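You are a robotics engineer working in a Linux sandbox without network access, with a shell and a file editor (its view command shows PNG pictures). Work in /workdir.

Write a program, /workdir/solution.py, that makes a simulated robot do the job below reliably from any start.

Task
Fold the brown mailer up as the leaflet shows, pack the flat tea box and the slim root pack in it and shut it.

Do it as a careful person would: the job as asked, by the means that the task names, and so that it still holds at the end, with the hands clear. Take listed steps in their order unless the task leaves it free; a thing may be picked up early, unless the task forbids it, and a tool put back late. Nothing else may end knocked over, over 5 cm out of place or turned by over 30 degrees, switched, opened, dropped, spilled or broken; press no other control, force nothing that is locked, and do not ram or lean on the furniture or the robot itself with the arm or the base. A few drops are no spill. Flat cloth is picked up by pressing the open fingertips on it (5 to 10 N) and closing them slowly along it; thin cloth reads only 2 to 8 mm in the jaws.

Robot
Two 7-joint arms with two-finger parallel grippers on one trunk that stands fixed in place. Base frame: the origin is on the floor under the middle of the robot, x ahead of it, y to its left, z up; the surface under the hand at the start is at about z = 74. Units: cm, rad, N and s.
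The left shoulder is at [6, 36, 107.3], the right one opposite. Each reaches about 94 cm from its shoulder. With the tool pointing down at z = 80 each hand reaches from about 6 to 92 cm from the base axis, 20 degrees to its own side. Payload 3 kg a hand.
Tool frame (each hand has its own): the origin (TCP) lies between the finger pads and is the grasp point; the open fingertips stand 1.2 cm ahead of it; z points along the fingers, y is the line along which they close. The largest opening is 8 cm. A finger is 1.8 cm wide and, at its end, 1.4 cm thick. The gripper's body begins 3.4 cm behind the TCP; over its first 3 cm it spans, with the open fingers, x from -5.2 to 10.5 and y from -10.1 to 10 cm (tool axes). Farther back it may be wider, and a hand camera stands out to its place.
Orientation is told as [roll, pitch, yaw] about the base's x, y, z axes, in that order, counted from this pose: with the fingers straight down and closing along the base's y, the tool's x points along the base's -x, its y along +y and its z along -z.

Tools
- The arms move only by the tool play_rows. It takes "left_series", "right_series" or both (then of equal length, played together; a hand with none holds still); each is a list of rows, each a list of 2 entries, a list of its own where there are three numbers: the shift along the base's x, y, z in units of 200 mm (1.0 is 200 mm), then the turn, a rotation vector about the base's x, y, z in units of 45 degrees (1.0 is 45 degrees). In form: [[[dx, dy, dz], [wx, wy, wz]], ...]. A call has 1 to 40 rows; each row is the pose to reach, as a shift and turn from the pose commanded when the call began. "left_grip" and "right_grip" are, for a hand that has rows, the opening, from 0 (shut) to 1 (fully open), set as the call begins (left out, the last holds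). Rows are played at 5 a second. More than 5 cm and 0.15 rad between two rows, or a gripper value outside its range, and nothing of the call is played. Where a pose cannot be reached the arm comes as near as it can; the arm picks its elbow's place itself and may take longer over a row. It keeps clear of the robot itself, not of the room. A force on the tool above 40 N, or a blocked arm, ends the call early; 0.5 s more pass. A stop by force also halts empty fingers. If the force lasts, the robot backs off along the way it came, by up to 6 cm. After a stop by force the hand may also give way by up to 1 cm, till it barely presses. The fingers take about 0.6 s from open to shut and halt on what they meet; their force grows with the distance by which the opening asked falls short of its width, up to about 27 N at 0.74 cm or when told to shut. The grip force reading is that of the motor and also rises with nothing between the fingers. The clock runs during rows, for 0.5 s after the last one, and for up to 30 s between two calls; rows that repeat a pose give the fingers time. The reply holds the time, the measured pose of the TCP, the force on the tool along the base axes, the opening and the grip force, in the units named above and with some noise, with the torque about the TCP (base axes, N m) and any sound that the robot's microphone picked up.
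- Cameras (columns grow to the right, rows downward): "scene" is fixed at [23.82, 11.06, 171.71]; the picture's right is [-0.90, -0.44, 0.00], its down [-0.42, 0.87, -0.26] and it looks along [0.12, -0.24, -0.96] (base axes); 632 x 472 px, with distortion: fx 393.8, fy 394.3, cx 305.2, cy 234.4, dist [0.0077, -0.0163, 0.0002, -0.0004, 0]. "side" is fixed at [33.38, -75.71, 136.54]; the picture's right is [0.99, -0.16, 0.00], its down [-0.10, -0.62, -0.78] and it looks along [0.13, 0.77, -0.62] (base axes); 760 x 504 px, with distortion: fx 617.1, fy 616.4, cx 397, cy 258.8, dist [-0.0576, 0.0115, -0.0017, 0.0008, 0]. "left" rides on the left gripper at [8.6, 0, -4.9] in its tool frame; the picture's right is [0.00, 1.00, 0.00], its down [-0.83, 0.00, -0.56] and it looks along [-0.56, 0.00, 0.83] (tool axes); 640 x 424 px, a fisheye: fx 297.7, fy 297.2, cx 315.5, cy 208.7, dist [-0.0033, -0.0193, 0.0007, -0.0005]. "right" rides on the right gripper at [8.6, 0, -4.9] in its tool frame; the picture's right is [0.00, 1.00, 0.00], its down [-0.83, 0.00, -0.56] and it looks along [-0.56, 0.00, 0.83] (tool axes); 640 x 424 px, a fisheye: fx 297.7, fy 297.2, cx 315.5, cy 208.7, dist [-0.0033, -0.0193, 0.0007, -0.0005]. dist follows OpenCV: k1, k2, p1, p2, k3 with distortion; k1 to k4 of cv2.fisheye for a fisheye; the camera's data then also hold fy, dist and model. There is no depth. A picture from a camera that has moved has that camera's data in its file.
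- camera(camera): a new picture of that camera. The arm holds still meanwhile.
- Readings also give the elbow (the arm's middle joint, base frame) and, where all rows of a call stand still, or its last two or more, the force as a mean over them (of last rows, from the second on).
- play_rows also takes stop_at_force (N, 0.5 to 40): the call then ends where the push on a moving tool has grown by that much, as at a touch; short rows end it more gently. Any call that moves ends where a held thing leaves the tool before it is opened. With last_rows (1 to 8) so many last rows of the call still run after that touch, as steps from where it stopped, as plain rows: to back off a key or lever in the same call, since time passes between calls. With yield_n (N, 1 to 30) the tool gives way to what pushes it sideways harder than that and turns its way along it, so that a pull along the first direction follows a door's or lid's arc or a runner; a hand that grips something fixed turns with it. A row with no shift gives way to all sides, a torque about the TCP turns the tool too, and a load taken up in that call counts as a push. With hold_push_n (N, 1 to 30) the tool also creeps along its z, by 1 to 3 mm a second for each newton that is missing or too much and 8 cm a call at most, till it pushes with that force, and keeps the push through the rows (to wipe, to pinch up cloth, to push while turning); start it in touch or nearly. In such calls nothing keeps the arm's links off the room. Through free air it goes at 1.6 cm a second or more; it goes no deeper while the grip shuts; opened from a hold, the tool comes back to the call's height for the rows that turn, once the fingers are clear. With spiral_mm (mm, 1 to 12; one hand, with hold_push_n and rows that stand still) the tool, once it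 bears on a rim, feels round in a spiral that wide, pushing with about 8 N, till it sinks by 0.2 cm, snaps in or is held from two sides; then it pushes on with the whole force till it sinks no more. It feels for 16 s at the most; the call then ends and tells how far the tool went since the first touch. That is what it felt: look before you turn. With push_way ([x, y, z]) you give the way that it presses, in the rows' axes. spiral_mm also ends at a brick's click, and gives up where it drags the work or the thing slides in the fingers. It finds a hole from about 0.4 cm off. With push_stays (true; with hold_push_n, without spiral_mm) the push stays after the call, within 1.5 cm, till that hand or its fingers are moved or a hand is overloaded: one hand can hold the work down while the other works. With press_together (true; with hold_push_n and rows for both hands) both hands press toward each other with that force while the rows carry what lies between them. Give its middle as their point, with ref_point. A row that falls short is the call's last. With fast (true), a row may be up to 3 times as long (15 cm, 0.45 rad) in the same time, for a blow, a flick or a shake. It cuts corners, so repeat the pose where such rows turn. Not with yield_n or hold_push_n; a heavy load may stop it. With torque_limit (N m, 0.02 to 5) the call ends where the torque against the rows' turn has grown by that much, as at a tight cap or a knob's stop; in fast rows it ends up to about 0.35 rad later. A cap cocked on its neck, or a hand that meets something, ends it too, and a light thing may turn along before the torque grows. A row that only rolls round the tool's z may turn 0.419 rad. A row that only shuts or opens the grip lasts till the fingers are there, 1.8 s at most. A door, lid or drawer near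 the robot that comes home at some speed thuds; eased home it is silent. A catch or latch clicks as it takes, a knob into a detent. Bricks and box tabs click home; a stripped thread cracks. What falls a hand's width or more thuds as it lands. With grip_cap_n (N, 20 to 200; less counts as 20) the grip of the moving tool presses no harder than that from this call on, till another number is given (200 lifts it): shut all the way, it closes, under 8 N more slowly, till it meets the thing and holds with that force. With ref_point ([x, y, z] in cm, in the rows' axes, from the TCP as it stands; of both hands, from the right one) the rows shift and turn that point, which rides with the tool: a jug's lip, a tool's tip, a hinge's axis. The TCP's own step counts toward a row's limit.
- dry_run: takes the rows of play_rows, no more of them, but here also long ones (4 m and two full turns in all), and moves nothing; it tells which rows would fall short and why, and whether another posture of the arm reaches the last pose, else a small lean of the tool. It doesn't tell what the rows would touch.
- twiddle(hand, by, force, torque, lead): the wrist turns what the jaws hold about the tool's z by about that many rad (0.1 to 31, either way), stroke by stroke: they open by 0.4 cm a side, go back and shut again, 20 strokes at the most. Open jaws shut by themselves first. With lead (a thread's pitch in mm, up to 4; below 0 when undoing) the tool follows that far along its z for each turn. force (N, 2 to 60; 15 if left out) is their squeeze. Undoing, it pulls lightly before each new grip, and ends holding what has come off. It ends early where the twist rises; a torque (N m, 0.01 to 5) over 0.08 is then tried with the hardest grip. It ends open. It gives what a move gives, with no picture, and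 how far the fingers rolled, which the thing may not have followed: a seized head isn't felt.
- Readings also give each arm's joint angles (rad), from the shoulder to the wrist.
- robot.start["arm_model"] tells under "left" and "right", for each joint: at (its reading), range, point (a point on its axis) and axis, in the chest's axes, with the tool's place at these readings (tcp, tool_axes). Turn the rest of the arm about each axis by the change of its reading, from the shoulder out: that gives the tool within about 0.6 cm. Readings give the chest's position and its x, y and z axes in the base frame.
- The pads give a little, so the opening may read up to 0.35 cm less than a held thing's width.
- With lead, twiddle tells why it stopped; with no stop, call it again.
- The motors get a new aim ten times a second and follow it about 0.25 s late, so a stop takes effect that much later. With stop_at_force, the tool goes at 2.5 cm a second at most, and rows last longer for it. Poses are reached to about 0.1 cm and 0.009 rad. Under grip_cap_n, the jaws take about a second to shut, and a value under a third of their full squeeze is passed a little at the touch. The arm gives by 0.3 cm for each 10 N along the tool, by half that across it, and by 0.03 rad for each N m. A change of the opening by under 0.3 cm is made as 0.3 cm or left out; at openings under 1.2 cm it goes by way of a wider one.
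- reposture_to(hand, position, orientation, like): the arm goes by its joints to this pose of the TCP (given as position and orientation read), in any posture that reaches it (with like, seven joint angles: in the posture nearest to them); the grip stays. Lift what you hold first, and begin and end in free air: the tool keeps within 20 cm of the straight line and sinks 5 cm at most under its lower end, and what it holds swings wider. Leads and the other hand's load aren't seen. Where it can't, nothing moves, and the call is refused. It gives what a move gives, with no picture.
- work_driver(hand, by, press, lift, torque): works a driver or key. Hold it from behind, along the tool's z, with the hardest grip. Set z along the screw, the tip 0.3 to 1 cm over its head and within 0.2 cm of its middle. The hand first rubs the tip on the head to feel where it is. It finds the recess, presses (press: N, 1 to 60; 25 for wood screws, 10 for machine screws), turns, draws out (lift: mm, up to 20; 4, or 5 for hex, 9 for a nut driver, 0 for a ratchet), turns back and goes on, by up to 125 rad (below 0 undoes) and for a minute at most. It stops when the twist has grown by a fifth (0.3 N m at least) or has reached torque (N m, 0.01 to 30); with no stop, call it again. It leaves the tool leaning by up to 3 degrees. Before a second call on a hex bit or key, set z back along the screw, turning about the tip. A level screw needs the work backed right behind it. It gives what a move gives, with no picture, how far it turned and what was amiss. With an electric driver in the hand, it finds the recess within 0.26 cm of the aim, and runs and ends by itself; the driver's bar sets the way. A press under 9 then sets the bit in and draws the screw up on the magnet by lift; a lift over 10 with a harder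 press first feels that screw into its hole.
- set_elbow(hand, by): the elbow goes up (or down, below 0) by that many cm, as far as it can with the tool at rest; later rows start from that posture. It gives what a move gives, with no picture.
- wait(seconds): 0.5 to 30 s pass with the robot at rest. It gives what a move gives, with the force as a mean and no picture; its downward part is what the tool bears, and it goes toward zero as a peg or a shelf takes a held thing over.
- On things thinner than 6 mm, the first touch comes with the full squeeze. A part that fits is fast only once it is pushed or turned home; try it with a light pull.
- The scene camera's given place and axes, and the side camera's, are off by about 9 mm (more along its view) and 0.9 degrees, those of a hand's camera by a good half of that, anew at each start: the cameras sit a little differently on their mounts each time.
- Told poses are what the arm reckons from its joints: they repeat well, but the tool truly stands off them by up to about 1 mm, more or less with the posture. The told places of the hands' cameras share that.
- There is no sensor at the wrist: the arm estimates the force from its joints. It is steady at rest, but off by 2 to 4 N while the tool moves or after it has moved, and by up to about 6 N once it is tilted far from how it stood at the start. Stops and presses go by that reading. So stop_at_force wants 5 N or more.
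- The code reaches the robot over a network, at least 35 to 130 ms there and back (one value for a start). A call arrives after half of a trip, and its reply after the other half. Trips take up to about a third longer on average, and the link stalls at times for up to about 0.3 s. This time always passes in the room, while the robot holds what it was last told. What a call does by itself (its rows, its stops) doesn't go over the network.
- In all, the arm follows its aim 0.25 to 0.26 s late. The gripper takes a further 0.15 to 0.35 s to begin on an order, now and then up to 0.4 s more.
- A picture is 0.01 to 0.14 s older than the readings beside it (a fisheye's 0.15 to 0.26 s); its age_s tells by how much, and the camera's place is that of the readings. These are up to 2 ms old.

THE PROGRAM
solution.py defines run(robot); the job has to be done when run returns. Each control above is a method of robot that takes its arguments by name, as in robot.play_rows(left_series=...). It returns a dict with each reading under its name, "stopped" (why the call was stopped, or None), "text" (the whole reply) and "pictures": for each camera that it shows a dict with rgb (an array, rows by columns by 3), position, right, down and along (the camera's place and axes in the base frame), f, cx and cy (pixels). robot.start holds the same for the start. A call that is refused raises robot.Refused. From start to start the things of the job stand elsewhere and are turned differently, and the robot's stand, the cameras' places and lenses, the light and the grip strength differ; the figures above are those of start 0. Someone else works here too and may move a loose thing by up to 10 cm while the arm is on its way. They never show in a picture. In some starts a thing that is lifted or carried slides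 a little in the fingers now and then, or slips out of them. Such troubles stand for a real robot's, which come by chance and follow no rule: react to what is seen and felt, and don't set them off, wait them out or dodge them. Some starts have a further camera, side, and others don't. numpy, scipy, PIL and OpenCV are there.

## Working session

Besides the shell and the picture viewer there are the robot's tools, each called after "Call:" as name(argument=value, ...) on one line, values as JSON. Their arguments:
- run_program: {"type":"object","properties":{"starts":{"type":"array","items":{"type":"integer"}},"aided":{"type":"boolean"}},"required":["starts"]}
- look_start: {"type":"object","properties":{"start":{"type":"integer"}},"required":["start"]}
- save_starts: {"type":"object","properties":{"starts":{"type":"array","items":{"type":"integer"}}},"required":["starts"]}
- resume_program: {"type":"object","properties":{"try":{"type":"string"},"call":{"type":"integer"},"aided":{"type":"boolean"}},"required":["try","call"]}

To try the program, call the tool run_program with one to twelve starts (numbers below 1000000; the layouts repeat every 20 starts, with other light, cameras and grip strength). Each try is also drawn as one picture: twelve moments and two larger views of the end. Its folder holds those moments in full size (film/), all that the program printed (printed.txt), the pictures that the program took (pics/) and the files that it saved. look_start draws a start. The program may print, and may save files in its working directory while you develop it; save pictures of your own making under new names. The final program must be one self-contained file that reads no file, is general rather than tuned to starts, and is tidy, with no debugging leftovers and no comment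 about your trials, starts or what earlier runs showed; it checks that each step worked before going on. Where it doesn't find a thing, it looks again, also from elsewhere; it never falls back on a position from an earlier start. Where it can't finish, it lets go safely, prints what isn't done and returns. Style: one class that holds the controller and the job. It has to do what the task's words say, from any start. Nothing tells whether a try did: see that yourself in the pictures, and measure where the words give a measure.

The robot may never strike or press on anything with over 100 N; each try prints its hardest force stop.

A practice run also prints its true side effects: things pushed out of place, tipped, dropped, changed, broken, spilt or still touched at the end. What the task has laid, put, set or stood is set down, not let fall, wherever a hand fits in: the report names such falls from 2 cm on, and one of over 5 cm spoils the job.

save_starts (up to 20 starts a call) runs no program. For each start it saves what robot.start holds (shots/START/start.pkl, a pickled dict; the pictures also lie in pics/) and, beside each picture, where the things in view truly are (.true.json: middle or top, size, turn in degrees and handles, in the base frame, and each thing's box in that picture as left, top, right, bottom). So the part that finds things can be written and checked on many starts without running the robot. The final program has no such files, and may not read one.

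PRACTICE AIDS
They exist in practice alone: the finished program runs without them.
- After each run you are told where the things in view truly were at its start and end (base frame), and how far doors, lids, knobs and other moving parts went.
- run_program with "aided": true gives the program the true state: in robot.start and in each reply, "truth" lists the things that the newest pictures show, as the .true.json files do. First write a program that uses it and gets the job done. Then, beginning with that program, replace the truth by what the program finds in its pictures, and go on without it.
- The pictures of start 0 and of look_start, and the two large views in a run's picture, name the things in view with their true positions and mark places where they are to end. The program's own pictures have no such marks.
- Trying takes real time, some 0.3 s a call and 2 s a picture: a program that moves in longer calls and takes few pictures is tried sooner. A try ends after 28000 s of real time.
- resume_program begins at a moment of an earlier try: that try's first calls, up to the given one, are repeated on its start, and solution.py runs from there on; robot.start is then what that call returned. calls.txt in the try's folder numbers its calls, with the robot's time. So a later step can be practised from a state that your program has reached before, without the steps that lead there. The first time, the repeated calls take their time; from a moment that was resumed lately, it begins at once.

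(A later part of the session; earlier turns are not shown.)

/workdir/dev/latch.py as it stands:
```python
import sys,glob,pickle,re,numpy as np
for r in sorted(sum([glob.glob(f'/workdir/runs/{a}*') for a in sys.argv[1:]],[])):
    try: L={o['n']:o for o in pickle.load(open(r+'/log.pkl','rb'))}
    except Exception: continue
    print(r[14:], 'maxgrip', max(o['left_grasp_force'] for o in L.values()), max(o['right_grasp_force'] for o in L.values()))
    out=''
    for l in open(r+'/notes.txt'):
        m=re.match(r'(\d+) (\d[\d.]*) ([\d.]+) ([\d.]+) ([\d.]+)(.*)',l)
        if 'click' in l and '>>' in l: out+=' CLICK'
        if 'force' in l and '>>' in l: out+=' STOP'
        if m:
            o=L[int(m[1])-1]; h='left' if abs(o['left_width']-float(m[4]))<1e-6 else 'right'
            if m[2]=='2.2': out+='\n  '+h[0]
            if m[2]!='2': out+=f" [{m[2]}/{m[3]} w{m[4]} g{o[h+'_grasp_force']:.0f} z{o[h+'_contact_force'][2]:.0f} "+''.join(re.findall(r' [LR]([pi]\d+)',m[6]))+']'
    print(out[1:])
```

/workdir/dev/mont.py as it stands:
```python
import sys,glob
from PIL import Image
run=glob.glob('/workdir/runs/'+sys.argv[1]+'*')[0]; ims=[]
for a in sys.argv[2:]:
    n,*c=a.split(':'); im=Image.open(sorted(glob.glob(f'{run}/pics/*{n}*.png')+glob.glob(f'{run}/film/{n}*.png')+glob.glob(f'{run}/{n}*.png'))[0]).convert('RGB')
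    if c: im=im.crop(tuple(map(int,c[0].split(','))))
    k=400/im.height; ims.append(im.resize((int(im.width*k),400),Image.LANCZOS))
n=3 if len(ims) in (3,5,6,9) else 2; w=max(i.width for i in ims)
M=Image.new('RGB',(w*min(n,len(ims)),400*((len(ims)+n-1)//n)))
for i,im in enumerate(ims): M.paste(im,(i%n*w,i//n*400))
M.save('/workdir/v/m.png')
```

```bash
cd /workdir && cat dev/debug.py; cat dev/post.py; cat dev/lg.py; cat dev/pc.py; cat dev/nt; ls dev runs | head -120; nproc
```

```text
import pickle, traceback, builtins
def print(*a, loud=False):
    with open('notes.txt', 'a') as f: builtins.print(*a, file=f)
    if loud or not (str(a[0])[0].isdigit() or str(a[0]).startswith(('KEEP', '  >>'))): builtins.print(*a)
np.set_printoptions(precision=2, suppress=True, linewidth=200)
class Spy:
    def __init__(s, r): s.r = r; s.log = []; s.start = r.start; s.Refused = r.Refused; s.truth = {}; s.n = 0
    def __getattr__(s, k):
        def f(**a):
            o = getattr(s.r, k)(**a); s.n += 1
            for t in o.get('truth') or []: s.truth[t['name'].replace('brown mailer ', '')] = t
            if 'left_joint angles' in o and k != 'dry_run':
                s.log.append({'n': s.n, **{q: v for q, v in o.items() if q not in ('pictures', 'truth', 'text')}})
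                e = [l[:150] for l in o['text'].split('\n') if not l.startswith(('left_', 'right_', 'chest', 't:', 'left joints', 'right joints')) and 'as much as was asked' not in l and 'stops so far' not in l]
                if e: print('  >>', s.n, o['t'], e)
            return o
        return f
AB = {'front wall': 'f', 'back wall': 'b', 'lid': 'l', 'tuck flap': 't'}
for _s in SIDES:
    for _k, _a in (('front ear', 'fe'), ('back ear', 'be'), ('outer wall', 'o'), ('wall top', 'p'), ('inner wall', 'i'), ('lid wing', 'w')): AB[f'{_s} {_k}'] = _s[0].upper() + _a
class Debug(MailerPacker):
    quiet = ()
    def __init__(s, robot):
        super().__init__(Spy(robot)); s.shown = {}
    def note(s, tag, *cams):
        if s.quiet is True or tag in s.quiet: return
        for c in cams: s.robot.camera(camera=c)
        T, s.robot.truth = s.robot.truth, {}
        out = f"{s.robot.n} {tag}"; m = T.get('brown mailer')
        if m:
            e = apply(np.linalg.inv(s.box), m['centre']); out += f" e({e[0]:.2f},{e[1]:.2f},{wrap(m['yaw']-s.state['yaw']):.1f})" + (f" tilt{m['tilt']}" if m['tilt'] else '')
        for wall, key in (('back wall', 'back'), ('front wall', 'front')):
            kids = [k for k in T if k.endswith(key + ' ear')]
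            if m and wall not in T and kids:
                st = {**s.state, 'x': m['centre'][0], 'y': m['centre'][1], 'yaw': m['yaw'], kids[0]: T[kids[0]]['now']}
                T[wall] = {'now': min(range(40, 110), key=lambda b: np.linalg.norm(apply(s.frames({**st, key: b})[kids[0]], [-2.75, 2.0, 0]) - T[kids[0]]['centre']))}
        for k, a in AB.items():
            if k in T and abs(T[k]['now'] - s.shown.get(k, 0)) > 1.5: s.shown[k] = T[k]['now']; out += f" {a}{T[k]['now']:.0f}"
        for k in ('flat tea box', 'slim root pack'):
            if k in T and s.__dict__.get('faces'):
                g = apply(np.linalg.inv(s.box), T[k]['centre'])
                if np.abs(g - s.shown.get(k, 0)).max() > 0.25: s.shown[k] = g; out += f" {k[5:8]}({g[0]:.1f},{g[1]:.1f},{g[2]:.1f},{wrap(T[k]['yaw']-s.state['yaw'],180):.0f},t{T[k].get('tilt')})"
        for h in SIDES:
            F = s.box[:3, :3].T @ s.reading[h + '_contact_force']
            if np.linalg.norm(F) > 6.5: out += f" F{h[0]}({F[0]:.0f},{F[1]:.0f},{F[2]:.0f})"
        print(out)
    def true_box(s):
        s.robot.camera(camera='scene'); s.robot.camera(camera='left'); m=s.robot.truth['brown mailer']; s.state.update(x=m['centre'][0],y=m['centre'][1],yaw=m['yaw'])
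    def see_through(s,name,action,*a):
        n=[0]
        def act():
            n[0]+=1
            if n[0]>getattr(s,'tries',9) +3*('pack' in name): raise ValueError('no retry '+name)
            action()
        return super().see_through(name,act,*a)
    def rest_of_job(s):
        for i,st in enumerate(s.steps()):
            if i==getattr(s,'done',0)-1 and getattr(s,'redo',0): s.overview(st[2]); s.redo=0; s.keep(str(i))
            if i<getattr(s,'done',0): continue
            if not s.see_through(*st): print('FAILED',st[0]); return
            s.done=i+1; s.keep(str(i))
        print('ALL DONE')
    def keep(s, tag=''):
        print('KEEP', tag, s.robot.n, s.reading['t'])
        pickle.dump({k: v for k, v in s.__dict__.items() if k not in ('robot', 'rim', 'reading')}, open(f'keep_{tag}.pkl', 'wb'))
def run(robot):
    if KEPT: robot.start = {**robot.start, **robot.wait(seconds=0.5)}
    d = Debug(robot)
    if KEPT: d.__dict__.update(pickle.loads(KEPT)); d.robot.n = N0 + 1; d.aim = {h: d.pose(h) for h in SIDES}
    try: trial(d)
    except Exception: print("EXC", [f"{f.name}:{f.lineno}" for f in traceback.extract_tb(__import__("sys").exc_info()[2])[2:]], traceback.format_exc().split("\n")[-2][:200])
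    pickle.dump(d.robot.log, open('log.pkl', 'wb'))
"""vectorised kinematic check. post.py [scan] [rand] [layouts]"""
import sys,os; os.environ['OMP_NUM_THREADS']='1'; sys.path.insert(0,'/workdir/dev')
import fake
from fake import *
SKIP=('f','move','go','settle','rise','back_off','both','bend','let_go','take_hold','press_down','pinch','approach','<genexpr>','<listcomp>','one','trial','<module>','attempt')
def label():
    f=sys._getframe(1); st=[]
    while f:
        if f.f_code.co_filename=='solution.py' and f.f_code.co_name not in SKIP: st.append(f'{f.f_code.co_name}:{f.f_lineno}')
        f=f.f_back
    return st[0] if not st[0].startswith(('park','overview')) else st[0].split(':')[0]+'@'+st[-1]
class Rec:
    Refused=KeyError
    def __init__(s,n):
        s.start=pickle.load(open(f'/workdir/shots/{n%20}/start.pkl','rb')); s.s=dict(s.start); s.s['text']='t: click'; s.bad=s.ev=[]
        s.cur={h:(np.array(s.s[h+'_position']),lib.R0) for h in SIDES}
    rows=Fake.rows; camera=Fake.camera; wait=Fake.wait
    def play_rows(s,**a):
        s.s=dict(s.s); s.s['stopped']='x' if 'stop_at_force' in a else None; lab=label()
        P={h:s.rows(h,a[h+'_series']) for h in SIDES if h+'_series' in a}; n=len(next(iter(P.values()))[0]); assert n<=40
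        M={h:R.as_matrix()@lib.R0 for h,(p,R) in P.items()}
        for i in range(n):
            if i and all(a[h+'_series'][i]==a[h+'_series'][i-1] for h in P): continue
            s.cur={**s.cur,**{h:(P[h][0][i],M[h][i]) for h in P}}; s.ev.append((lab,s.cur,{},tuple(P)))
        for h,(p,R) in P.items():
            s.s[h+'_position']=list(p[-1]+[0,0,.9*('stop_at_force' in a)]); s.s[h+'_orientation']=list(R[-1].as_euler('xyz'))
            if h+'_grip' in a: s.s[h+'_width']=4.7 if a.get('grip_cap_n')==20 else max(.29,a[h+'_grip']*8)
        s.s['t']=round(s.s['t']+.5+n*.2,1); return s.s
    def reposture_to(s,hand,position,orientation,like=None):
        s.cur={**s.cur,hand:(np.array(position),Rotation.from_euler('xyz',orientation).as_matrix()@lib.R0)}; s.ev.append((label(),s.cur,{hand:like},(hand,)))
        s.s={**s.s,hand+'_position':list(position),hand+'_orientation':list(orientation),'t':s.s['t']+4}; return s.s
    def dry_run(s,**a):
        h=list(a)[0][:-7]; p,R=s.rows(h,a[h+'_series']); H=HP@(R[-1].as_matrix()@lib.R0).T+p[-1]; w=p[-1]-(R[-1].as_matrix()@lib.R0)[:,2]*24
        return {h+' hand would fall short':((H[:,0]<16.5)&(H[:,2]<74.8)).any()}
fake.Fake=Rec
def fk(a,q):
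    R=np.tile(np.eye(3),(len(q),1,1)); t=np.zeros((len(q),3)); P=[];A=[]; d=q-a.q0; S=np.sin(d); C=1-np.cos(d)
    for i,(p,x) in enumerate(zip(a.pt,a.ax)):
        K=np.array([[0,-x[2],x[1]],[x[2],0,-x[0]],[-x[1],x[0],0]]); P.append(R@p+t); A.append(R@x)
        R=R@(np.eye(3)+S[:,i,None,None]*K+C[:,i,None,None]*(K@K)); t=P[-1]-R@p
    return R@a.tcp+t,R@a.R,np.stack(P,1),np.stack(A,1)
def ik(a,q,p,R,it):
    for i in range(it+1):
        x,X,P,A=fk(a,q); e=np.c_[(p-x)/30,Rotation.from_matrix(R@X.swapaxes(1,2)).as_rotvec() if it>5 else np.cross(X,R,axis=1).sum(2)/2]
        if i==it: break
        J=np.concatenate([np.cross(A,x[:,None]-P)/30,A],2)
        for k in range(2):
            dq=(J@np.linalg.solve(J.swapaxes(1,2)@J+1e-3*np.eye(6),e[...,None]))[...,0]
            lock=((q<=a.lo)&(dq<0))|((q>=a.hi)&(dq>0))
            if not lock.any(): break
            J=J*~lock[...,None]
        q=np.clip(q+dq*np.minimum(1,.3/(np.abs(dq).max(1,keepdims=True)+1e-9)),a.lo,a.hi)
    return q,30*(np.linalg.norm(e[:,:3],axis=1)+np.linalg.norm(e[:,3:],axis=1)),(x,X,P,A)
RAD=np.array([6.5]*8+[5.6]*4+[3.6]*6+[4.7]*4+[4.5]*3+[4.6]*5)
def bodies(a,x,R,P,A):
    P=P.swapaxes(0,1); A=A.swapaxes(0,1); d=A[4]; sg=A[5]*a.sg; z=R[...,2]; w=x-z*((x-P[4])*z).sum(1,keepdims=True); L=np.linspace
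    return np.concatenate([L(P[1],P[2],5),L(P[3]-6*A[3],P[3]+6*A[3],3),L(P[4]-38.4*d,P[4]-23*d,4),L(P[4]-20*d+4*sg,P[4]-5*d+9.5*sg,6),L(P[4]-sg,P[4]+8.8*sg,4),L(P[4],w,3),L(w-4*z,w+7*z,5)]).swapaxes(0,1)
ARM={h:kin.Arm(h) for h in SIDES}
for h,a in ARM.items():
    a.sg=np.sign(a.ax[5][1])*SIDES[h]; a.flip=np.sign(a.ax[4]@(a.pt[4]-a.pt[3]))
def swivel(a,q):
    x,X,P,A=a.fk(q); u=P[4]-P[1]; u/=np.linalg.norm(u); e=P[3]-P[1]; up=np.array([0,0,1.])-u[2]*u; up/=np.linalg.norm(up)
    return np.degrees(np.arctan2(e@np.cross(u,up),e@up))
def family(p,R,angles):
    a=ARM['right']; q,_=a.ik(np.array([-.9,-.45,.7,2.55,.4,.9,-1.8]),p,R,0,30); out=[]; prev=np.array([1,0,-1,0,0,0,0.])
    for t in angles:
        while swivel(a,q)<t:
            x,X,P,A=a.fk(q); n=np.linalg.svd(np.r_[np.cross(A,x-P).T/30,A.T])[2][-1]; n*=np.sign(swivel(a,q+.01*n)-swivel(a,q)); q,_=a.ik(q+.02*n,p,R,0,2)
        out.append(q)
    return np.array(out)
def track(E,h,angles):
    a=ARM[h]; L=len(E); K=len(angles) if angles else 1; N=max(map(len,E)); q=np.tile(a.q0,(L*K,1)); O={k:[] for k in 'q e B x R'.split()}; fam=None
    for i in range(N):
        ev=[e[min(i,len(e)-1)] for e in E]; p=np.repeat([e[1][h][0] for e in ev],K,0); R=np.repeat([e[1][h][1] for e in ev],K,0); it=3 if i else 30
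        for l,e in enumerate(ev):
            if h in e[2] and i<len(E[l]):
                if angles and fam is None: m=np.diag([1,SIDES[h],1]); fam=family(m@e[1][h][0],m@e[1][h][1]@m,[-15,-10,-5,0,5,10,15,20]+angles); fam[8:]=fam[8:]*[1,-1,1,1,1,1,1]+[-np.pi,0,np.pi,0,0,0,0]; h=='right' and 'v' in sys.argv and print(fam)
                q[l*K:l*K+K]=(fam[8:] if e[2][h][0]<-1 else fam[:8]) if angles else e[2][h]; it=12
        q,er,(x,X,P,A)=ik(a,q,p,R,it); A[:,4]*=a.flip
        for k,v in zip(O,(q.copy(),er,bodies(a,x,X,P,A),x,X)): O[k].append(np.float32(v))
    return {k:np.array(v).reshape(N,L,K,*v[0].shape[1:]) for k,v in O.items()}
def boxd(pts,x,R):
    d=np.abs(((pts-x[...,None,:])@R)[...,None,:]-np.float32(HB.mean(2)))-np.float32(HB[...,1]-HB[...,0])/2
    return (np.linalg.norm(np.maximum(d,0),axis=-1)+np.minimum(d.max(-1),0)).min(-1)
def rec(n):
    out=sys.stdout; sys.stdout=open(os.devnull,'w'); r=fake.one(n); sys.stdout=out; return r
def metrics(z):
    l,T,leaf,n=z; M={}
    for h in SIDES:
        t={k:v for k,v in T[h].items()}; a=ARM[h]; m=np.minimum(t['q']-a.lo,a.hi-t['q']); H=np.float32(lib.HULL)@t['R'].swapaxes(-1,-2)+t['x'][...,None,:]
        M[h[0]+' lim']=np.where(t['e']>.3,-t['e'],m.min(-1)),m.argmin(-1)+1
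        pts=np.concatenate([t['B'],H],-2); r=np.r_[RAD,[0]*H.shape[-2]]
        d=H[...,2]-74; M[h[0]+' hull']=d.min(-1),d.argmin(-1)
        d=t['B'][...,2]-RAD-74; M[h[0]+' low']=d.min(-1),d.argmin(-1)
        d=np.linalg.norm(np.maximum(np.abs(apply(leaf,pts))-[20,.3,14.5],0),axis=-1)-r; M[h[0]+' leaf']=d.min(-1),d.argmin(-1)
    A,B=T['left'],T['right']; I=slice(12,None)
    D=(np.linalg.norm(A['B'][...,I,None,:]-B['B'][...,None,I,:],axis=-1)-RAD[I,None]-RAD[I]).min((-1,-2))
    G=np.stack([D,(boxd(A['B'][...,I,:],B['x'],B['R'])-RAD[I]).min(-1),(boxd(B['B'][...,I,:],A['x'],A['R'])-RAD[I]).min(-1)]); M['gap']=G.min(0),G.argmin(0)
    if D.shape[1]==1:
        near=np.linalg.norm(A['x']-B['x'],axis=-1)<26; g=np.full(D.shape,9.)
        g[near]=np.minimum(*[boxd(np.float32(HP)@u['R'][near].swapaxes(-1,-2)+u['x'][near][:,None],v['x'][near],v['R'][near]).min(-1) for u,v in ((A,B),(B,A))]); M['hands']=g,np.int8(g*0)
    return M
LIM={'lim':.1,'hull':1.5,'low':3,'leaf':3,'gap':1.5,'hands':.5}
if __name__=='__main__':
    from multiprocessing import Pool
    N=[int(a) for a in sys.argv[1:] if a.isdigit()] or (list(range(20,60)) if 'rand' in sys.argv else list(range(20))); angles=[45,55,60,65,70,75,80,85] if 'scan' in sys.argv else None
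    pool=Pool(2); res=pool.map(rec,N); E=[r[0] for r in res]; print('time',res[0][1][-1]['t'],'calls',res[0][1][-1]['n'])
    T=dict(zip(SIDES,pool.starmap(track,[(E,h,angles) for h in SIDES])))
    MM=pool.map(metrics,[(l,{h:{k:v[:len(E[l]),l] for k,v in T[h].items()} for h in SIDES},res[l][3],N[l]) for l in range(len(N))])
    pickle.dump((N,E,{h:T[h]['q'] for h in SIDES},[r[2] for r in res]),open('/tmp/post.pkl','wb')); W={}
    for l,M in enumerate(MM):
        labs=np.array([e[0].split(':')[0] if angles else e[0] for e in E[l]]); mv={h[0]:np.array([h in e[3] for e in E[l]]) for h in SIDES}
        for lab in dict.fromkeys(labs):
            for k,(v,i) in M.items():
                sel=(labs==lab)&(mv[k[0]] if k[1]==' ' else True)
                if sel.any(): j=v[sel].argmin(0); W.setdefault((str(lab),k),[]).append((v[sel].min(0),i[sel][j,range(len(j))],N[l]))
    for (lab,k),L in W.items():
        V=np.array([x[0] for x in L]); lim=LIM[k.split()[-1]]
        if V.min()>=lim: continue
        if angles: print(f'{lab[:22]:22s}{k:8s}',' '.join(f'{max(v,-9.9):5.2f}/{L[j][1][c]:<2d}' if v<lim else '   .    ' for c,(v,j) in enumerate(zip(V.min(0),V.argmin(0)))))
        else: print(lab,k,f'x{(V<lim).sum()}',' '.join(f'{L[j][2]}:{V[j,0]:.2f}/{L[j][1][0]}' for j in V[:,0].argsort()[:3] if V[j,0]<lim))
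"""lg.py RUN a b [tag]: readings in the box frame"""
import sys,glob,pickle,numpy as np
np.set_printoptions(precision=1,suppress=True,linewidth=200)
r=glob.glob(f'/workdir/runs/{sys.argv[1]}*')[0]
for o in pickle.load(open(r+'/log.pkl','rb')):
    if int(sys.argv[2])<=o['n']<=int(sys.argv[3]):
        print(o['n'],o['t'],*[f"{h[0]} {np.array(o[h+'_position'])} F{np.array(o[h+'_contact_force']).round()} T{np.array(o[h+'_ft_torque'])} w{o[h+'_width']}" for h in ('left','right')])
"""pc.py RUN call[:l,t,r,b] ... : montage of pictures by call number"""
import sys,glob,os,subprocess
r=glob.glob('/workdir/runs/'+sys.argv[1]+'*')[0]
cams=[int(c[0]) for c in map(str.split,open(r+'/calls.txt')) if c[3]=='camera']
pics=sorted(os.path.basename(f)[:-4] for f in glob.glob(r+'/pics/*.png') if not os.path.basename(f).startswith('000'))
P=dict(zip(cams[::-1],pics[::-1]))
def f(a):
    n,*c=a.split(':'); n=max(k for k in P if k<=int(n)); return ':'.join([P[n],*c])
subprocess.run(['python3','/workdir/dev/mont.py',sys.argv[1],*map(f,sys.argv[2:])])
#!/bin/bash
# nt RUN [from-regex [n]] : notes without the e(...) column
sed -E 's/ e\(-?0\.[0-3][0-9],-?0\.[0-3][0-9],-?[01]\.[0-9]\)//; s/; the commanded pose.*//; s/  +/ /g' /workdir/runs/$1*/notes.txt | grep -m1 -A${3:-999} -E "${2:-.}" | cut -c1-160
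dev:
c1.py
c2.py
calls.sh
chain.py
debug.py
e1.py
e10.py
e11.py
e12.py
e13.py
e14.py
e15.py
e16.py
e17.py
e18.py
e19.py
e2.py
e20.py
e21.py
e22.py
e23.py
e24.py
e25.py
e3.py
e4.py
e5.py
e6.py
e7.py
e8.py
e9.py
ed.py
edge0.py
edges.py
fake.py
g1.py
gaps.py
geo.py
k1.py
k2.py
k3.py
k4.py
k5.py
kin.py
latch.py
lg.py
lib.py
model.py
mont.py
nt
off.py
ops.py
ops_046.py
pc.py
post.py
room.py
sc.py
t1.py
t2.py
t3.py
t4.py
t5.py
t8.py
t9.py
tab.py
v1.py

runs:
002_start7
003_start7
004_start14
005_start15
006_start16
007_start16
008_start16
009_start16
010_start16
011_start16
012_start16
013_start16
014_start16
015_start16
016_start0
016_start11
016_start15
016_start16
016_start5
017_start5
018_start5
019_start5
020_start5
021_start5
022_start5
023_start5
024_start5
025_start5
026_start5
027_start5
028_start5
029_start5
030_start5
031_start5
032_start5
033_start5
034_start5
035_start5
036_start5
037_start5
038_start5
039_start5
040_start5
041_start5
042_start5
043_start5
044_start5
045_start5
046_start5
047_start14
047_start3
048_start14
2
```

View /workdir/start0/pics/000_scene.png

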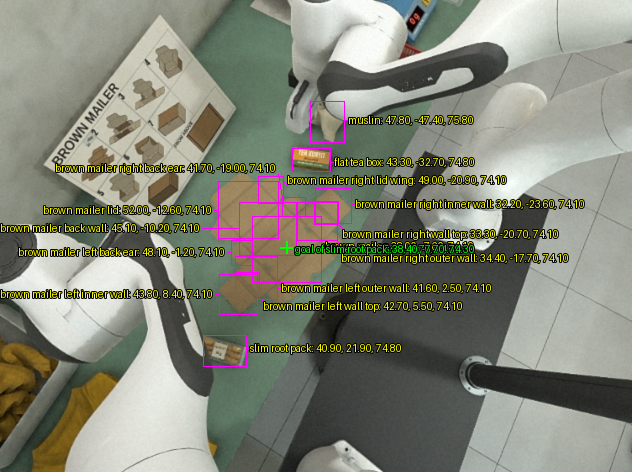

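```bash
cd /workdir && dev/nt 078_start1/ 'KEEP 6' 25; echo; dev/nt 078_start16 'KEEP 6' 14; echo; dev/nt 078_start12 'KEEP 6' 50; python3 dev/lg.py 078_start16 306 316; python3 dev/lg.py 078_start12 $(( $(grep 'KEEP 6' runs/078_start12/notes.txt | cut -d' ' -f3) + 1 )) $(( $(grep 'KEEP 6' runs/078_start12/notes.txt | cut -d' ' -f3) + 14 ))
```

```text
KEEP 6 305 585.5
fold the left wing: the card is not between the fingers
312 trouble l-72 Lw21
321 measured 2 0.004 91 89 -62 71 11 l-68 Lw11
fold the left wing: the card is not between the fingers
328 trouble b91 l-76 Lw28
337 measured 2 0.004 91 90 -66 71 14 l-71 Lw14
fold the left wing: the card is not between the fingers
344 trouble f90 l-73 Lw22
354 measured 2 0.004 90 90 -66 71 16 Lw16
EXC ['rest_of_job:1152', 'see_through:1147', 'see_through:1070', 'attempt:1052', 'act:1145'] ValueError: no retry fold the left wing

KEEP 6 336 650.2
347 wing b90 l-117 Lw162
350 rest l-74 Lw94
359 measured 2 0.005 89 89 -74 70 95
KEEP 7 359 697.0
370 wing l-119 Rw160 tea(-0.2,0.1,1.1,1,t0) roo(-0.7,-0.3,2.8,6,t0) Fl(-3,-4,5)
373 rest l-74 Rw93 Fl(-3,-2,6)
383 measured 2 0.007 89 89 -73 71 87 tea(0.1,0.1,1.1,-1,t0) roo(-0.3,0.2,2.8,-0,t0)
KEEP 8 383 745.0
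390 flip l42 Fl(-0,-1,11)
393 rest l9 Fl(-1,-1,11)
402 measured 2 0.012 90 90 10 72
KEEP 9 402 782.1
409 56 l35 t76 tea(0.1,0.5,1.1,-2,t0) roo(-0.2,2.6,2.8,0,t0) Fl(-1,-5,13)
412 50 b92 l41 t90 Lw96 Fl(-1,-4,13)
415 46 l45 t100 Fl(-1,-4,13)
418 42 l49 t108 Fl(-1,-4,13)
421 33 b90 l59 Lw94 Fl(-1,-4,13)
424 24 l66 t106 Lw98 Fl(-2,-4,13)
427 15 b93 l75 t101 Lw96 Fl(-2,-3,9)
430 7 l82 t97 Lw93 Fl(-3,-3,10)
433 -1.5 l92 t88 Fl(-3,-2,10)
437 pressed Fl(-2,-3,10) Fr(2,-1,7)
447 measured 2 0.008 89 90 84 91 b91 tea(0.1,0.2,1.1,-2,t0) roo(-0.1,2.2,2.8,-1,t0)
KEEP 10 447 833.1
ALL DONE
306 590.3 l [ 47.  40. 101.] F[-1. -0. -1.] T[-0.1 -0.2  0.1] w8.0 r [39.  -8.8 83.8] F[ 0. -0.  1.] T[0.1 0.  0.3] w2.15
307 591.7 l [ 47.  40. 101.] F[-2.  0. -1.] T[ 0.  -0.3  0.2] w8.0 r [39.4 -5.5 78.8] F[-0. -0.  1.] T[ 0.1 -0.2  0.3] w2.15
308 593.9 l [ 47.  40. 101.] F[-2.  0. -1.] T[ 0.  -0.3  0.1] w8.0 r [39.4 -5.5 78.8] F[ 1. -0.  1.] T[ 0.1 -0.1  0.4] w0.29
309 597.8 l [55.1 13.3 91.3] F[-1.  2. -2.] T[-0.5 -0.1  0.1] w5.01 r [39.4 -5.5 78.8] F[ 2. -2.  1.] T[0.3 0.1 0.5] w0.29
310 600.2 l [55.4  7.2 81.1] F[-1.  4. -2.] T[-0.4 -0.2  0. ] w5.01 r [39.4 -5.5 78.8] F[-1. -2.  0.] T[ 0.3 -0.1  0.2] w0.29
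311 602.0 l [55.3  6.7 82.7] F[-1.  2. -3.] T[-0.4 -0.3  0.1] w1.66 r [39.4 -5.5 78.8] F[-1. -1.  1.] T[ 0.3 -0.1  0.3] w0.29
313 603.9 l [55.3  6.7 82.7] F[-1.  3. -3.] T[-0.5 -0.3  0. ] w2.42 r [39.4 -5.5 78.8] F[ 0. -2.  1.] T[ 0.3 -0.1  0.3] w0.29
314 606.1 l [55.5 12.4 88.4] F[ 0.  1. -2.] T[-0.3 -0.2  0.1] w2.42 r [39.4 -5.5 78.8] F[-0. -1. -0.] T[ 0.2 -0.1  0.3] w0.29
315 608.2 l [55.5 12.4 88.4] F[ 0.  1. -2.] T[-0.3 -0.2  0.1] w2.42 r [39.4 -5.5 78.8] F[ 0. -2. -0.] T[ 0.2 -0.1  0.3] w2.39
316 610.4 l [55.5 12.4 88.4] F[ 1.  2. -3.] T[-0.3 -0.1  0.1] w2.42 r [ 38.8 -10.   85.3] F[ 0. -1.  0.] T[ 0.2 -0.   0.1] w2.39
337 654.6 l [ 47.  40. 101.] F[ 0. -1. -0.] T[0.2 0.1 0.2] w7.99 r [ 38.5 -11.3  83.7] F[-1. -1.  2.] T[ 0.1 -0.  -0.2] w2.23
338 656.0 l [ 47.  40. 101.] F[ 1. -1. -0.] T[0.2 0.2 0.2] w7.99 r [39.1 -7.9 78.9] F[-1.  0.  2.] T[ 0.   0.1 -0.1] w2.23
339 658.2 l [ 47.  40. 101.] F[ 1. -2. -0.] T[0.2 0.2 0.2] w7.99 r [39.1 -7.9 78.9] F[-0.  0.  2.] T[-0.   0.1 -0.1] w0.29
340 661.9 l [55.4 10.2 91.3] F[-3.  1. -0.] T[-0.1 -0.2  0.5] w5.01 r [39.1 -7.9 78.9] F[-0. -1.  1.] T[ 0.   0.3 -0.2] w0.29
341 664.1 l [55.7  4.1 81.2] F[-2.  2. -3.] T[-0.6 -0.1  0.4] w5.01 r [39.1 -7.9 78.9] F[-0.  0.  1.] T[ 0.1  0.2 -0. ] w0.29
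342 666.0 l [55.5  3.6 82.7] F[-3. -0. -3.] T[-0.5 -0.2  0. ] w0.34 r [39.1 -7.9 78.9] F[2. 1. 2.] T[0.  0.1 0.3] w0.29
343 669.6 l [56.3 -0.2 79.8] F[ 4. -0.  3.] T[0.2 0.4 0.4] w0.31 r [39.1 -7.9 78.9] F[-3. -1.  2.] T[-0.1  0.3 -0.5] w0.29
344 671.0 l [56.5 -1.3 79.6] F[-0.  2. -1.] T[0.2 0.2 0. ] w2.07 r [39.1 -7.9 78.9] F[-2. -2.  1.] T[-0.   0.2 -0.5] w0.29
345 672.7 l [56.7 -2.  79.9] F[ 0.  3. -0.] T[0.  0.1 0.1] w4.03 r [39.1 -8.  78.9] F[-3. -2.  1.] T[ 0.1  0.1 -0.5] w0.29
346 678.9 l [56.2 -2.9 79.5] F[4. 4. 1.] T[-0.   0.3  0.2] w4.0 r [39.1 -7.9 78.9] F[-3. -2.  1.] T[-0.1  0.1 -0.4] w0.29
348 682.1 l [55.1  0.8 85.4] F[-0. -2. -0.] T[-0.   0.1  0.2] w3.98 r [39.1 -7.9 78.9] F[-0.  0.  1.] T[ 0.   0.3 -0.2] w0.29
349 683.1 l [54.3  2.9 91. ] F[-1. -2. -2.] T[ 0.1 -0.1  0.3] w3.98 r [39.1 -7.9 78.9] F[-1. -0.  1.] T[-0.1  0.1 -0.2] w0.29sed: can't read /workdir/runs/078_start1/*/notes.txt: No such file or directory
```

```bash
cd /workdir && sed -i 's#/workdir/runs/$1\*/notes.txt#$(ls -d /workdir/runs/$1* | head -1)/notes.txt#' dev/nt && sed -i "s#glob.glob(f'/workdir/runs/{sys.argv\[1\]}\*')\[0\]#min(glob.glob(f'/workdir/runs/{sys.argv[1]}*'),key=len)#" dev/lg.py && sed -i "s#glob.glob('/workdir/runs/'+sys.argv\[1\]+'\*')\[0\]#min(glob.glob('/workdir/runs/'+sys.argv[1]+'*'),key=len)#" dev/pc.py; cat dev/mont.py dev/sc.py; python3 dev/pc.py 078_start16 312:200,130,400,300 328:200,130,400,300; ls runs/078_start16/film
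```

```text
import sys,glob
from PIL import Image
run=glob.glob('/workdir/runs/'+sys.argv[1]+'*')[0]; ims=[]
for a in sys.argv[2:]:
    n,*c=a.split(':'); im=Image.open(sorted(glob.glob(f'{run}/pics/*{n}*.png')+glob.glob(f'{run}/film/{n}*.png')+glob.glob(f'{run}/{n}*.png'))[0]).convert('RGB')
    if c: im=im.crop(tuple(map(int,c[0].split(','))))
    k=400/im.height; ims.append(im.resize((int(im.width*k),400),Image.LANCZOS))
n=3 if len(ims) in (3,5,6,9) else 2; w=max(i.width for i in ims)
M=Image.new('RGB',(w*min(n,len(ims)),400*((len(ims)+n-1)//n)))
for i,im in enumerate(ims): M.paste(im,(i%n*w,i//n*400))
M.save('/workdir/v/m.png')
"""sc.py RUN call... : scene pictures at or before these calls"""
import sys,glob,os,subprocess
r=glob.glob('/workdir/runs/'+sys.argv[1]+'*')[0]
cams=[int(c[0]) for c in map(str.split,open(r+'/calls.txt')) if c[3]=='camera']
pics=sorted(os.path.basename(f)[:-4] for f in glob.glob(r+'/pics/*.png') if not os.path.basename(f).startswith('000'))
P={k:v for k,v in zip(cams[::-1],pics[::-1]) if 'scene' in v}
def f(a):
    n,*c=a.split(':'); n=max([k for k in P if k<=int(n)] or [min(P)]); print(n,end=' '); return ':'.join([P[n],*c])
subprocess.run(['python3','/workdir/dev/mont.py',sys.argv[1],*map(f,sys.argv[2:])])
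00_0s.png
01_40s.png
02_79s.png
03_129s.png
04_192s.png
05_264s.png
06_371s.png
07_451s.png
08_510s.png
09_584s.png
10_634s.png
11_681s.png
```

View /workdir/v/m.png

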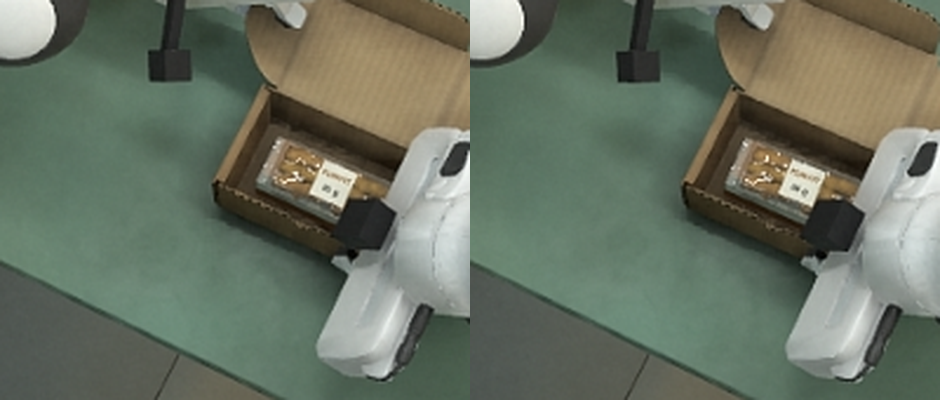

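```bash
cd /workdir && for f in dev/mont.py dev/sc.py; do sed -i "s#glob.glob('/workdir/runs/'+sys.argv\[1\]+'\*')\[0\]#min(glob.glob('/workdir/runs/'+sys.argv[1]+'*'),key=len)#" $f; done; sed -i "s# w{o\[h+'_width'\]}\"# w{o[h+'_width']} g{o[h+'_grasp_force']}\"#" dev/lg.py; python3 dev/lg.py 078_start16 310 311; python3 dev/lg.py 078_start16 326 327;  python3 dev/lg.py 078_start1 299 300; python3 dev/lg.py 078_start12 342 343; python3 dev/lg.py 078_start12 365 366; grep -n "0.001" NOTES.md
```

```text
310 600.2 l [55.4  7.2 81.1] F[-1.  4. -2.] T[-0.4 -0.2  0. ] w5.01 g0.0 r [39.4 -5.5 78.8] F[-1. -2.  0.] T[ 0.3 -0.1  0.2] w0.29 g39.6
311 602.0 l [55.3  6.7 82.7] F[-1.  2. -3.] T[-0.4 -0.3  0.1] w1.66 g2.6 r [39.4 -5.5 78.8] F[-1. -1.  1.] T[ 0.3 -0.1  0.3] w0.29 g40.0
326 631.6 l [55.3  7.3 81.1] F[ 0.  3. -3.] T[-0.5 -0.2  0.1] w5.01 g0.0 r [39.4 -5.4 78.9] F[-0. -0.  2.] T[ 0.  -0.2  0.2] w0.29 g39.8
327 633.4 l [55.2  6.8 82.8] F[-0.  2. -3.] T[-0.2 -0.1  0.1] w1.55 g1.2 r [39.4 -5.5 78.9] F[-0. -1.  2.] T[ 0.1 -0.1  0.2] w0.29 g40.1
299 576.4 l [54.6 10.9 81.1] F[-1.  1.  0.] T[ 0.2 -0.  -0.2] w5.15 g0.1 r [41.5 -4.7 79.1] F[ 0. -2. 10.] T[ 0.3 -0.2  0.1] w0.29 g43.4
300 578.2 l [54.6 10.4 82.8] F[-1. -0.  1.] T[ 0.6 -0.2 -0.3] w2.53 g0.0 r [41.5 -4.7 79.1] F[-0. -4. 13.] T[-0.1 -0.3 -0.2] w0.29 g42.7
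342 666.0 l [55.5  3.6 82.7] F[-3. -0. -3.] T[-0.5 -0.2  0. ] w0.34 g24.4 r [39.1 -7.9 78.9] F[2. 1. 2.] T[0.  0.1 0.3] w0.29 g24.0
343 669.6 l [56.3 -0.2 79.8] F[ 4. -0.  3.] T[0.2 0.4 0.4] w0.31 g24.2 r [39.1 -7.9 78.9] F[-3. -1.  2.] T[-0.1  0.3 -0.5] w0.29 g24.0
365 713.6 l [40.3  0.9 79.1] F[-0.  1.  7.] T[ 0.  -0.2  0. ] w0.29 g24.0 r [ 52.7 -14.6  82.6] F[-2.  1.  0.] T[ 0.1 -0.1  0.1] w0.29 g24.6
366 717.2 l [40.3  0.9 79.1] F[-2.  2.  5.] T[-0.2 -0.1  0.5] w0.29 g23.8 r [ 54.5 -11.1  79.6] F[ 3. -1.  4.] T[-0.1  0.3 -0.3] w0.29 g24.1
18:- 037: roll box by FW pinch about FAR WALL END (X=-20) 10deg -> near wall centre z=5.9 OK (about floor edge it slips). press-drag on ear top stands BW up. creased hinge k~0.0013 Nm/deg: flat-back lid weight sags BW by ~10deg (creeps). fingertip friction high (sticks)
```

```bash
cd /workdir && dev/nt 078_start10 'KEEP 2' 110; python3 dev/latch.py 078
```

```text
KEEP 2 94 201.6
100 measured 2 0.002 88 69 -69 72 tilt1 f87 b71
103 ear Lfe152
105 rest Lfe86
108 ear Lbe140
110 rest b68 Lbe79
113 tipped e(0.63,-0.11,-0.5) tilt16 f72
lock the left wall: the card is not between the fingers
116 trouble e(0.43,-0.01,-0.5) tilt12 f76
125 measured 2 0.003 76 67 -69 72 84 82 0 0 1
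131 measured 2 0.002 87 66 -69 71 tilt1 f87
134 ear tilt1 Lfe153
136 rest tilt1 Lfe90
139 ear tilt1 b66 Lbe136
141 rest tilt1 Lbe80
144 tipped tilt15 f78 Ro3 Rp4 Ri3
148 hem tilt2 f85 Lo14 Lp14 Li26 Ro1 Rp1 Ri1
150 up e(0.06,0.45,-1.5) tilt1 Lbe89 Lo89 Lp-2 Li2 Fr(2,4,7)
155 rest f88 Lbe80 Lo48 Lp1 Li9
159 drag tilt1 b85 Lbe92
167 span f86 b84 Lbe80 Fr(1,-1,12)
170 over Lfe98 Lbe95 Lo91 Lp66 Li20 Fr(1,0,13)
172 down Lfe90 Lbe90 Lp94 Li44 Fr(1,0,13)
 >> 173 360.2 ['stopped in row 6 (left hand): the held thing left the tool
174 2.2 1.9 2.25 77.36 f82 b80 Lo89 Lp80 Li82
176 1.5 1.9 1.69 77.21 Lp78 Li92 Fr(-3,-1,10)
178 0 2 0.92 77.21 f80 b78 Lp73 Li107 Fr(-3,-2,9)
180 0.6 2 0.94 77.22 Fr(-3,-2,9)
182 0.6 1.15 0.94 76.76 Lp76 Li104 Fl(-4,-1,12) Fr(-2,-2,9)
184 0 2 0.92 77.12 tilt1 Fr(0,-2,10)
186 0.6 2 0.94 77.15 tilt1 Fr(0,-1,10)
188 0.6 1.15 0.94 76.77 Fl(-4,-1,9) Fr(-3,-2,9)
190 0 2 0.92 77.1 tilt1 Fr(0,-2,10)
192 0.6 2 0.94 77.14 tilt1 Fr(0,-2,10)
194 0.6 1.15 0.94 76.79 Fl(-4,-1,12) Fr(-2,-2,8)
196 2 1.6 2.04 76.78 Fr(-2,-2,9)
198 2 0.9 2.04 76.74 Lp80 Li100 Fl(-1,-5,16) Fr(-2,-2,8)
lock the left wall: the tab did not click home
206 trouble Lp77 Li102
213 measured 2 0.005 80 77 -67 72 91 80 88 82 91
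219 over f89
221 down
223 2.2 1.9 2.2 77.14
225 1.5 1.9 1.5 77.13
227 0 2 0.94 77.21
229 0.6 2 0.95 77.2
231 0.6 1.15 0.95 76.74 Lp80 Li100 Fl(-2,0,10)
233 0 2 0.94 77.2 tilt1 b87
235 0.6 2 0.95 77.21 tilt2
237 0.6 1.15 0.95 76.73
239 0 2 0.94 77.23 tilt2 Lp78 Li102
241 0.6 2 0.95 77.24 tilt2
243 0.6 1.15 0.95 76.72
245 2 1.6 2.04 76.81 Li100
247 2 0.9 2.04 76.59 Lp90 Li90 Fl(-1,-2,10)
lock the left wall: the tab did not click home
254 trouble
262 measured 2 0.006 90 87 -68 72 90 77 88 76 92
EXC ['rest_of_job:1152', 'see_through:1147', 'see_through:1070', 'attempt:1052', 'act:1145'] ValueError: no retry lock the left wall
078_start1 maxgrip 43.7 43.9
  r [2.2/1.9 w2.19 g1 z0 p81i82] [1.5/1.9 w1.55 g2 z3 p74i98] [0/2 w0.91 g43 z1 p68i112] [0.6/2 w0.91 g18 z0 ] [0.6/1.15 w0.93 g18 z21 p75i106] [0/2 w0.91 g43 z0 ] [0.6/2 w0.93 g22 z0 ] [0.6/1.15 w0.93 g22 z22 ] [0/2 w0.91 g43 z0 ] [0.6/2 w0.94 g22 z0 ] [0.6/1.15 w0.94 g22 z18 ] CLICK
  l [2.2/1.9 w2.34 g6 z5 i60] [1.5/1.9 w1.63 g9 z7 p76i93] [0/2 w0.91 g43 z3 p70i110] [0.6/2 w0.93 g18 z0 ] CLICK [0.6/1.15 w0.94 g18 z20 p81i99]
078_start10 maxgrip 21.6 21.7
  l [2.2/1.9 w2.25 g0 z-1 p80i82] [1.5/1.9 w1.69 g5 z1 p78i92] [0/2 w0.92 g18 z3 p73i107] [0.6/2 w0.94 g8 z-0 ] [0.6/1.15 w0.94 g8 z12 p76i104] [0/2 w0.92 g21 z-1 ] [0.6/2 w0.94 g8 z-1 ] [0.6/1.15 w0.94 g9 z9 ] [0/2 w0.92 g21 z-2 ] [0.6/2 w0.94 g8 z-2 ] [0.6/1.15 w0.94 g9 z12 ]
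  l [2.2/1.9 w2.2 g0 z-1 ] [1.5/1.9 w1.5 g0 z-0 ] [0/2 w0.94 g21 z-1 ] [0.6/2 w0.95 g8 z-1 ] [0.6/1.15 w0.95 g8 z10 p80i100] [0/2 w0.94 g21 z-1 ] [0.6/2 w0.95 g8 z-1 ] [0.6/1.15 w0.95 g9 z5 ] [0/2 w0.94 g21 z-1 p78i102] [0.6/2 w0.95 g9 z-1 ] [0.6/1.15 w0.95 g8 z4 ]
078_start12 maxgrip 24.5 24.8
  r [2.2/1.9 w2.3 g2 z7 i61] [1.5/1.9 w1.76 g9 z7 p82i85] [0/2 w0.92 g24 z8 p72i108] [0.6/2 w0.92 g12 z1 ] CLICK [0.6/1.15 w0.95 g12 z16 p83i98]
  l [2.2/1.9 w2.35 g3 z3 i59] [1.5/1.9 w1.97 g14 z4 p88i76] [0/2 w0.92 g24 z4 p71i109] [0.6/2 w0.92 g12 z2 ] CLICK [0.6/1.15 w0.95 g12 z15 p82i99]
078_start16 maxgrip 40.4 40.6
STOP
  r [2.2/1.9 w2.27 g4 z5 i62] [1.5/1.9 w1.53 g1 z1 p75i97] [0/2 w0.91 g40 z2 p69i111] [0.6/2 w0.92 g21 z2 ] [0.6/1.15 w0.94 g21 z22 p79i101] CLICK [0/2 w0.94 g40 z1 ] [0.6/2 w0.94 g20 z1 ] [0.6/1.15 w0.94 g20 z18 ]
  l [2.2/1.9 w2.31 g8 z7 i61] [1.5/1.9 w1.72 g16 z6 p78i90] [0/2 w0.92 g40 z3 p70i110] [0.6/2 w0.94 g20 z3 ] CLICK [0.6/1.15 w0.94 g21 z22 p80i100]
078_start4 maxgrip 45.6 45.5
STOP
078_start9 maxgrip 37.3 37.8
STOP
```

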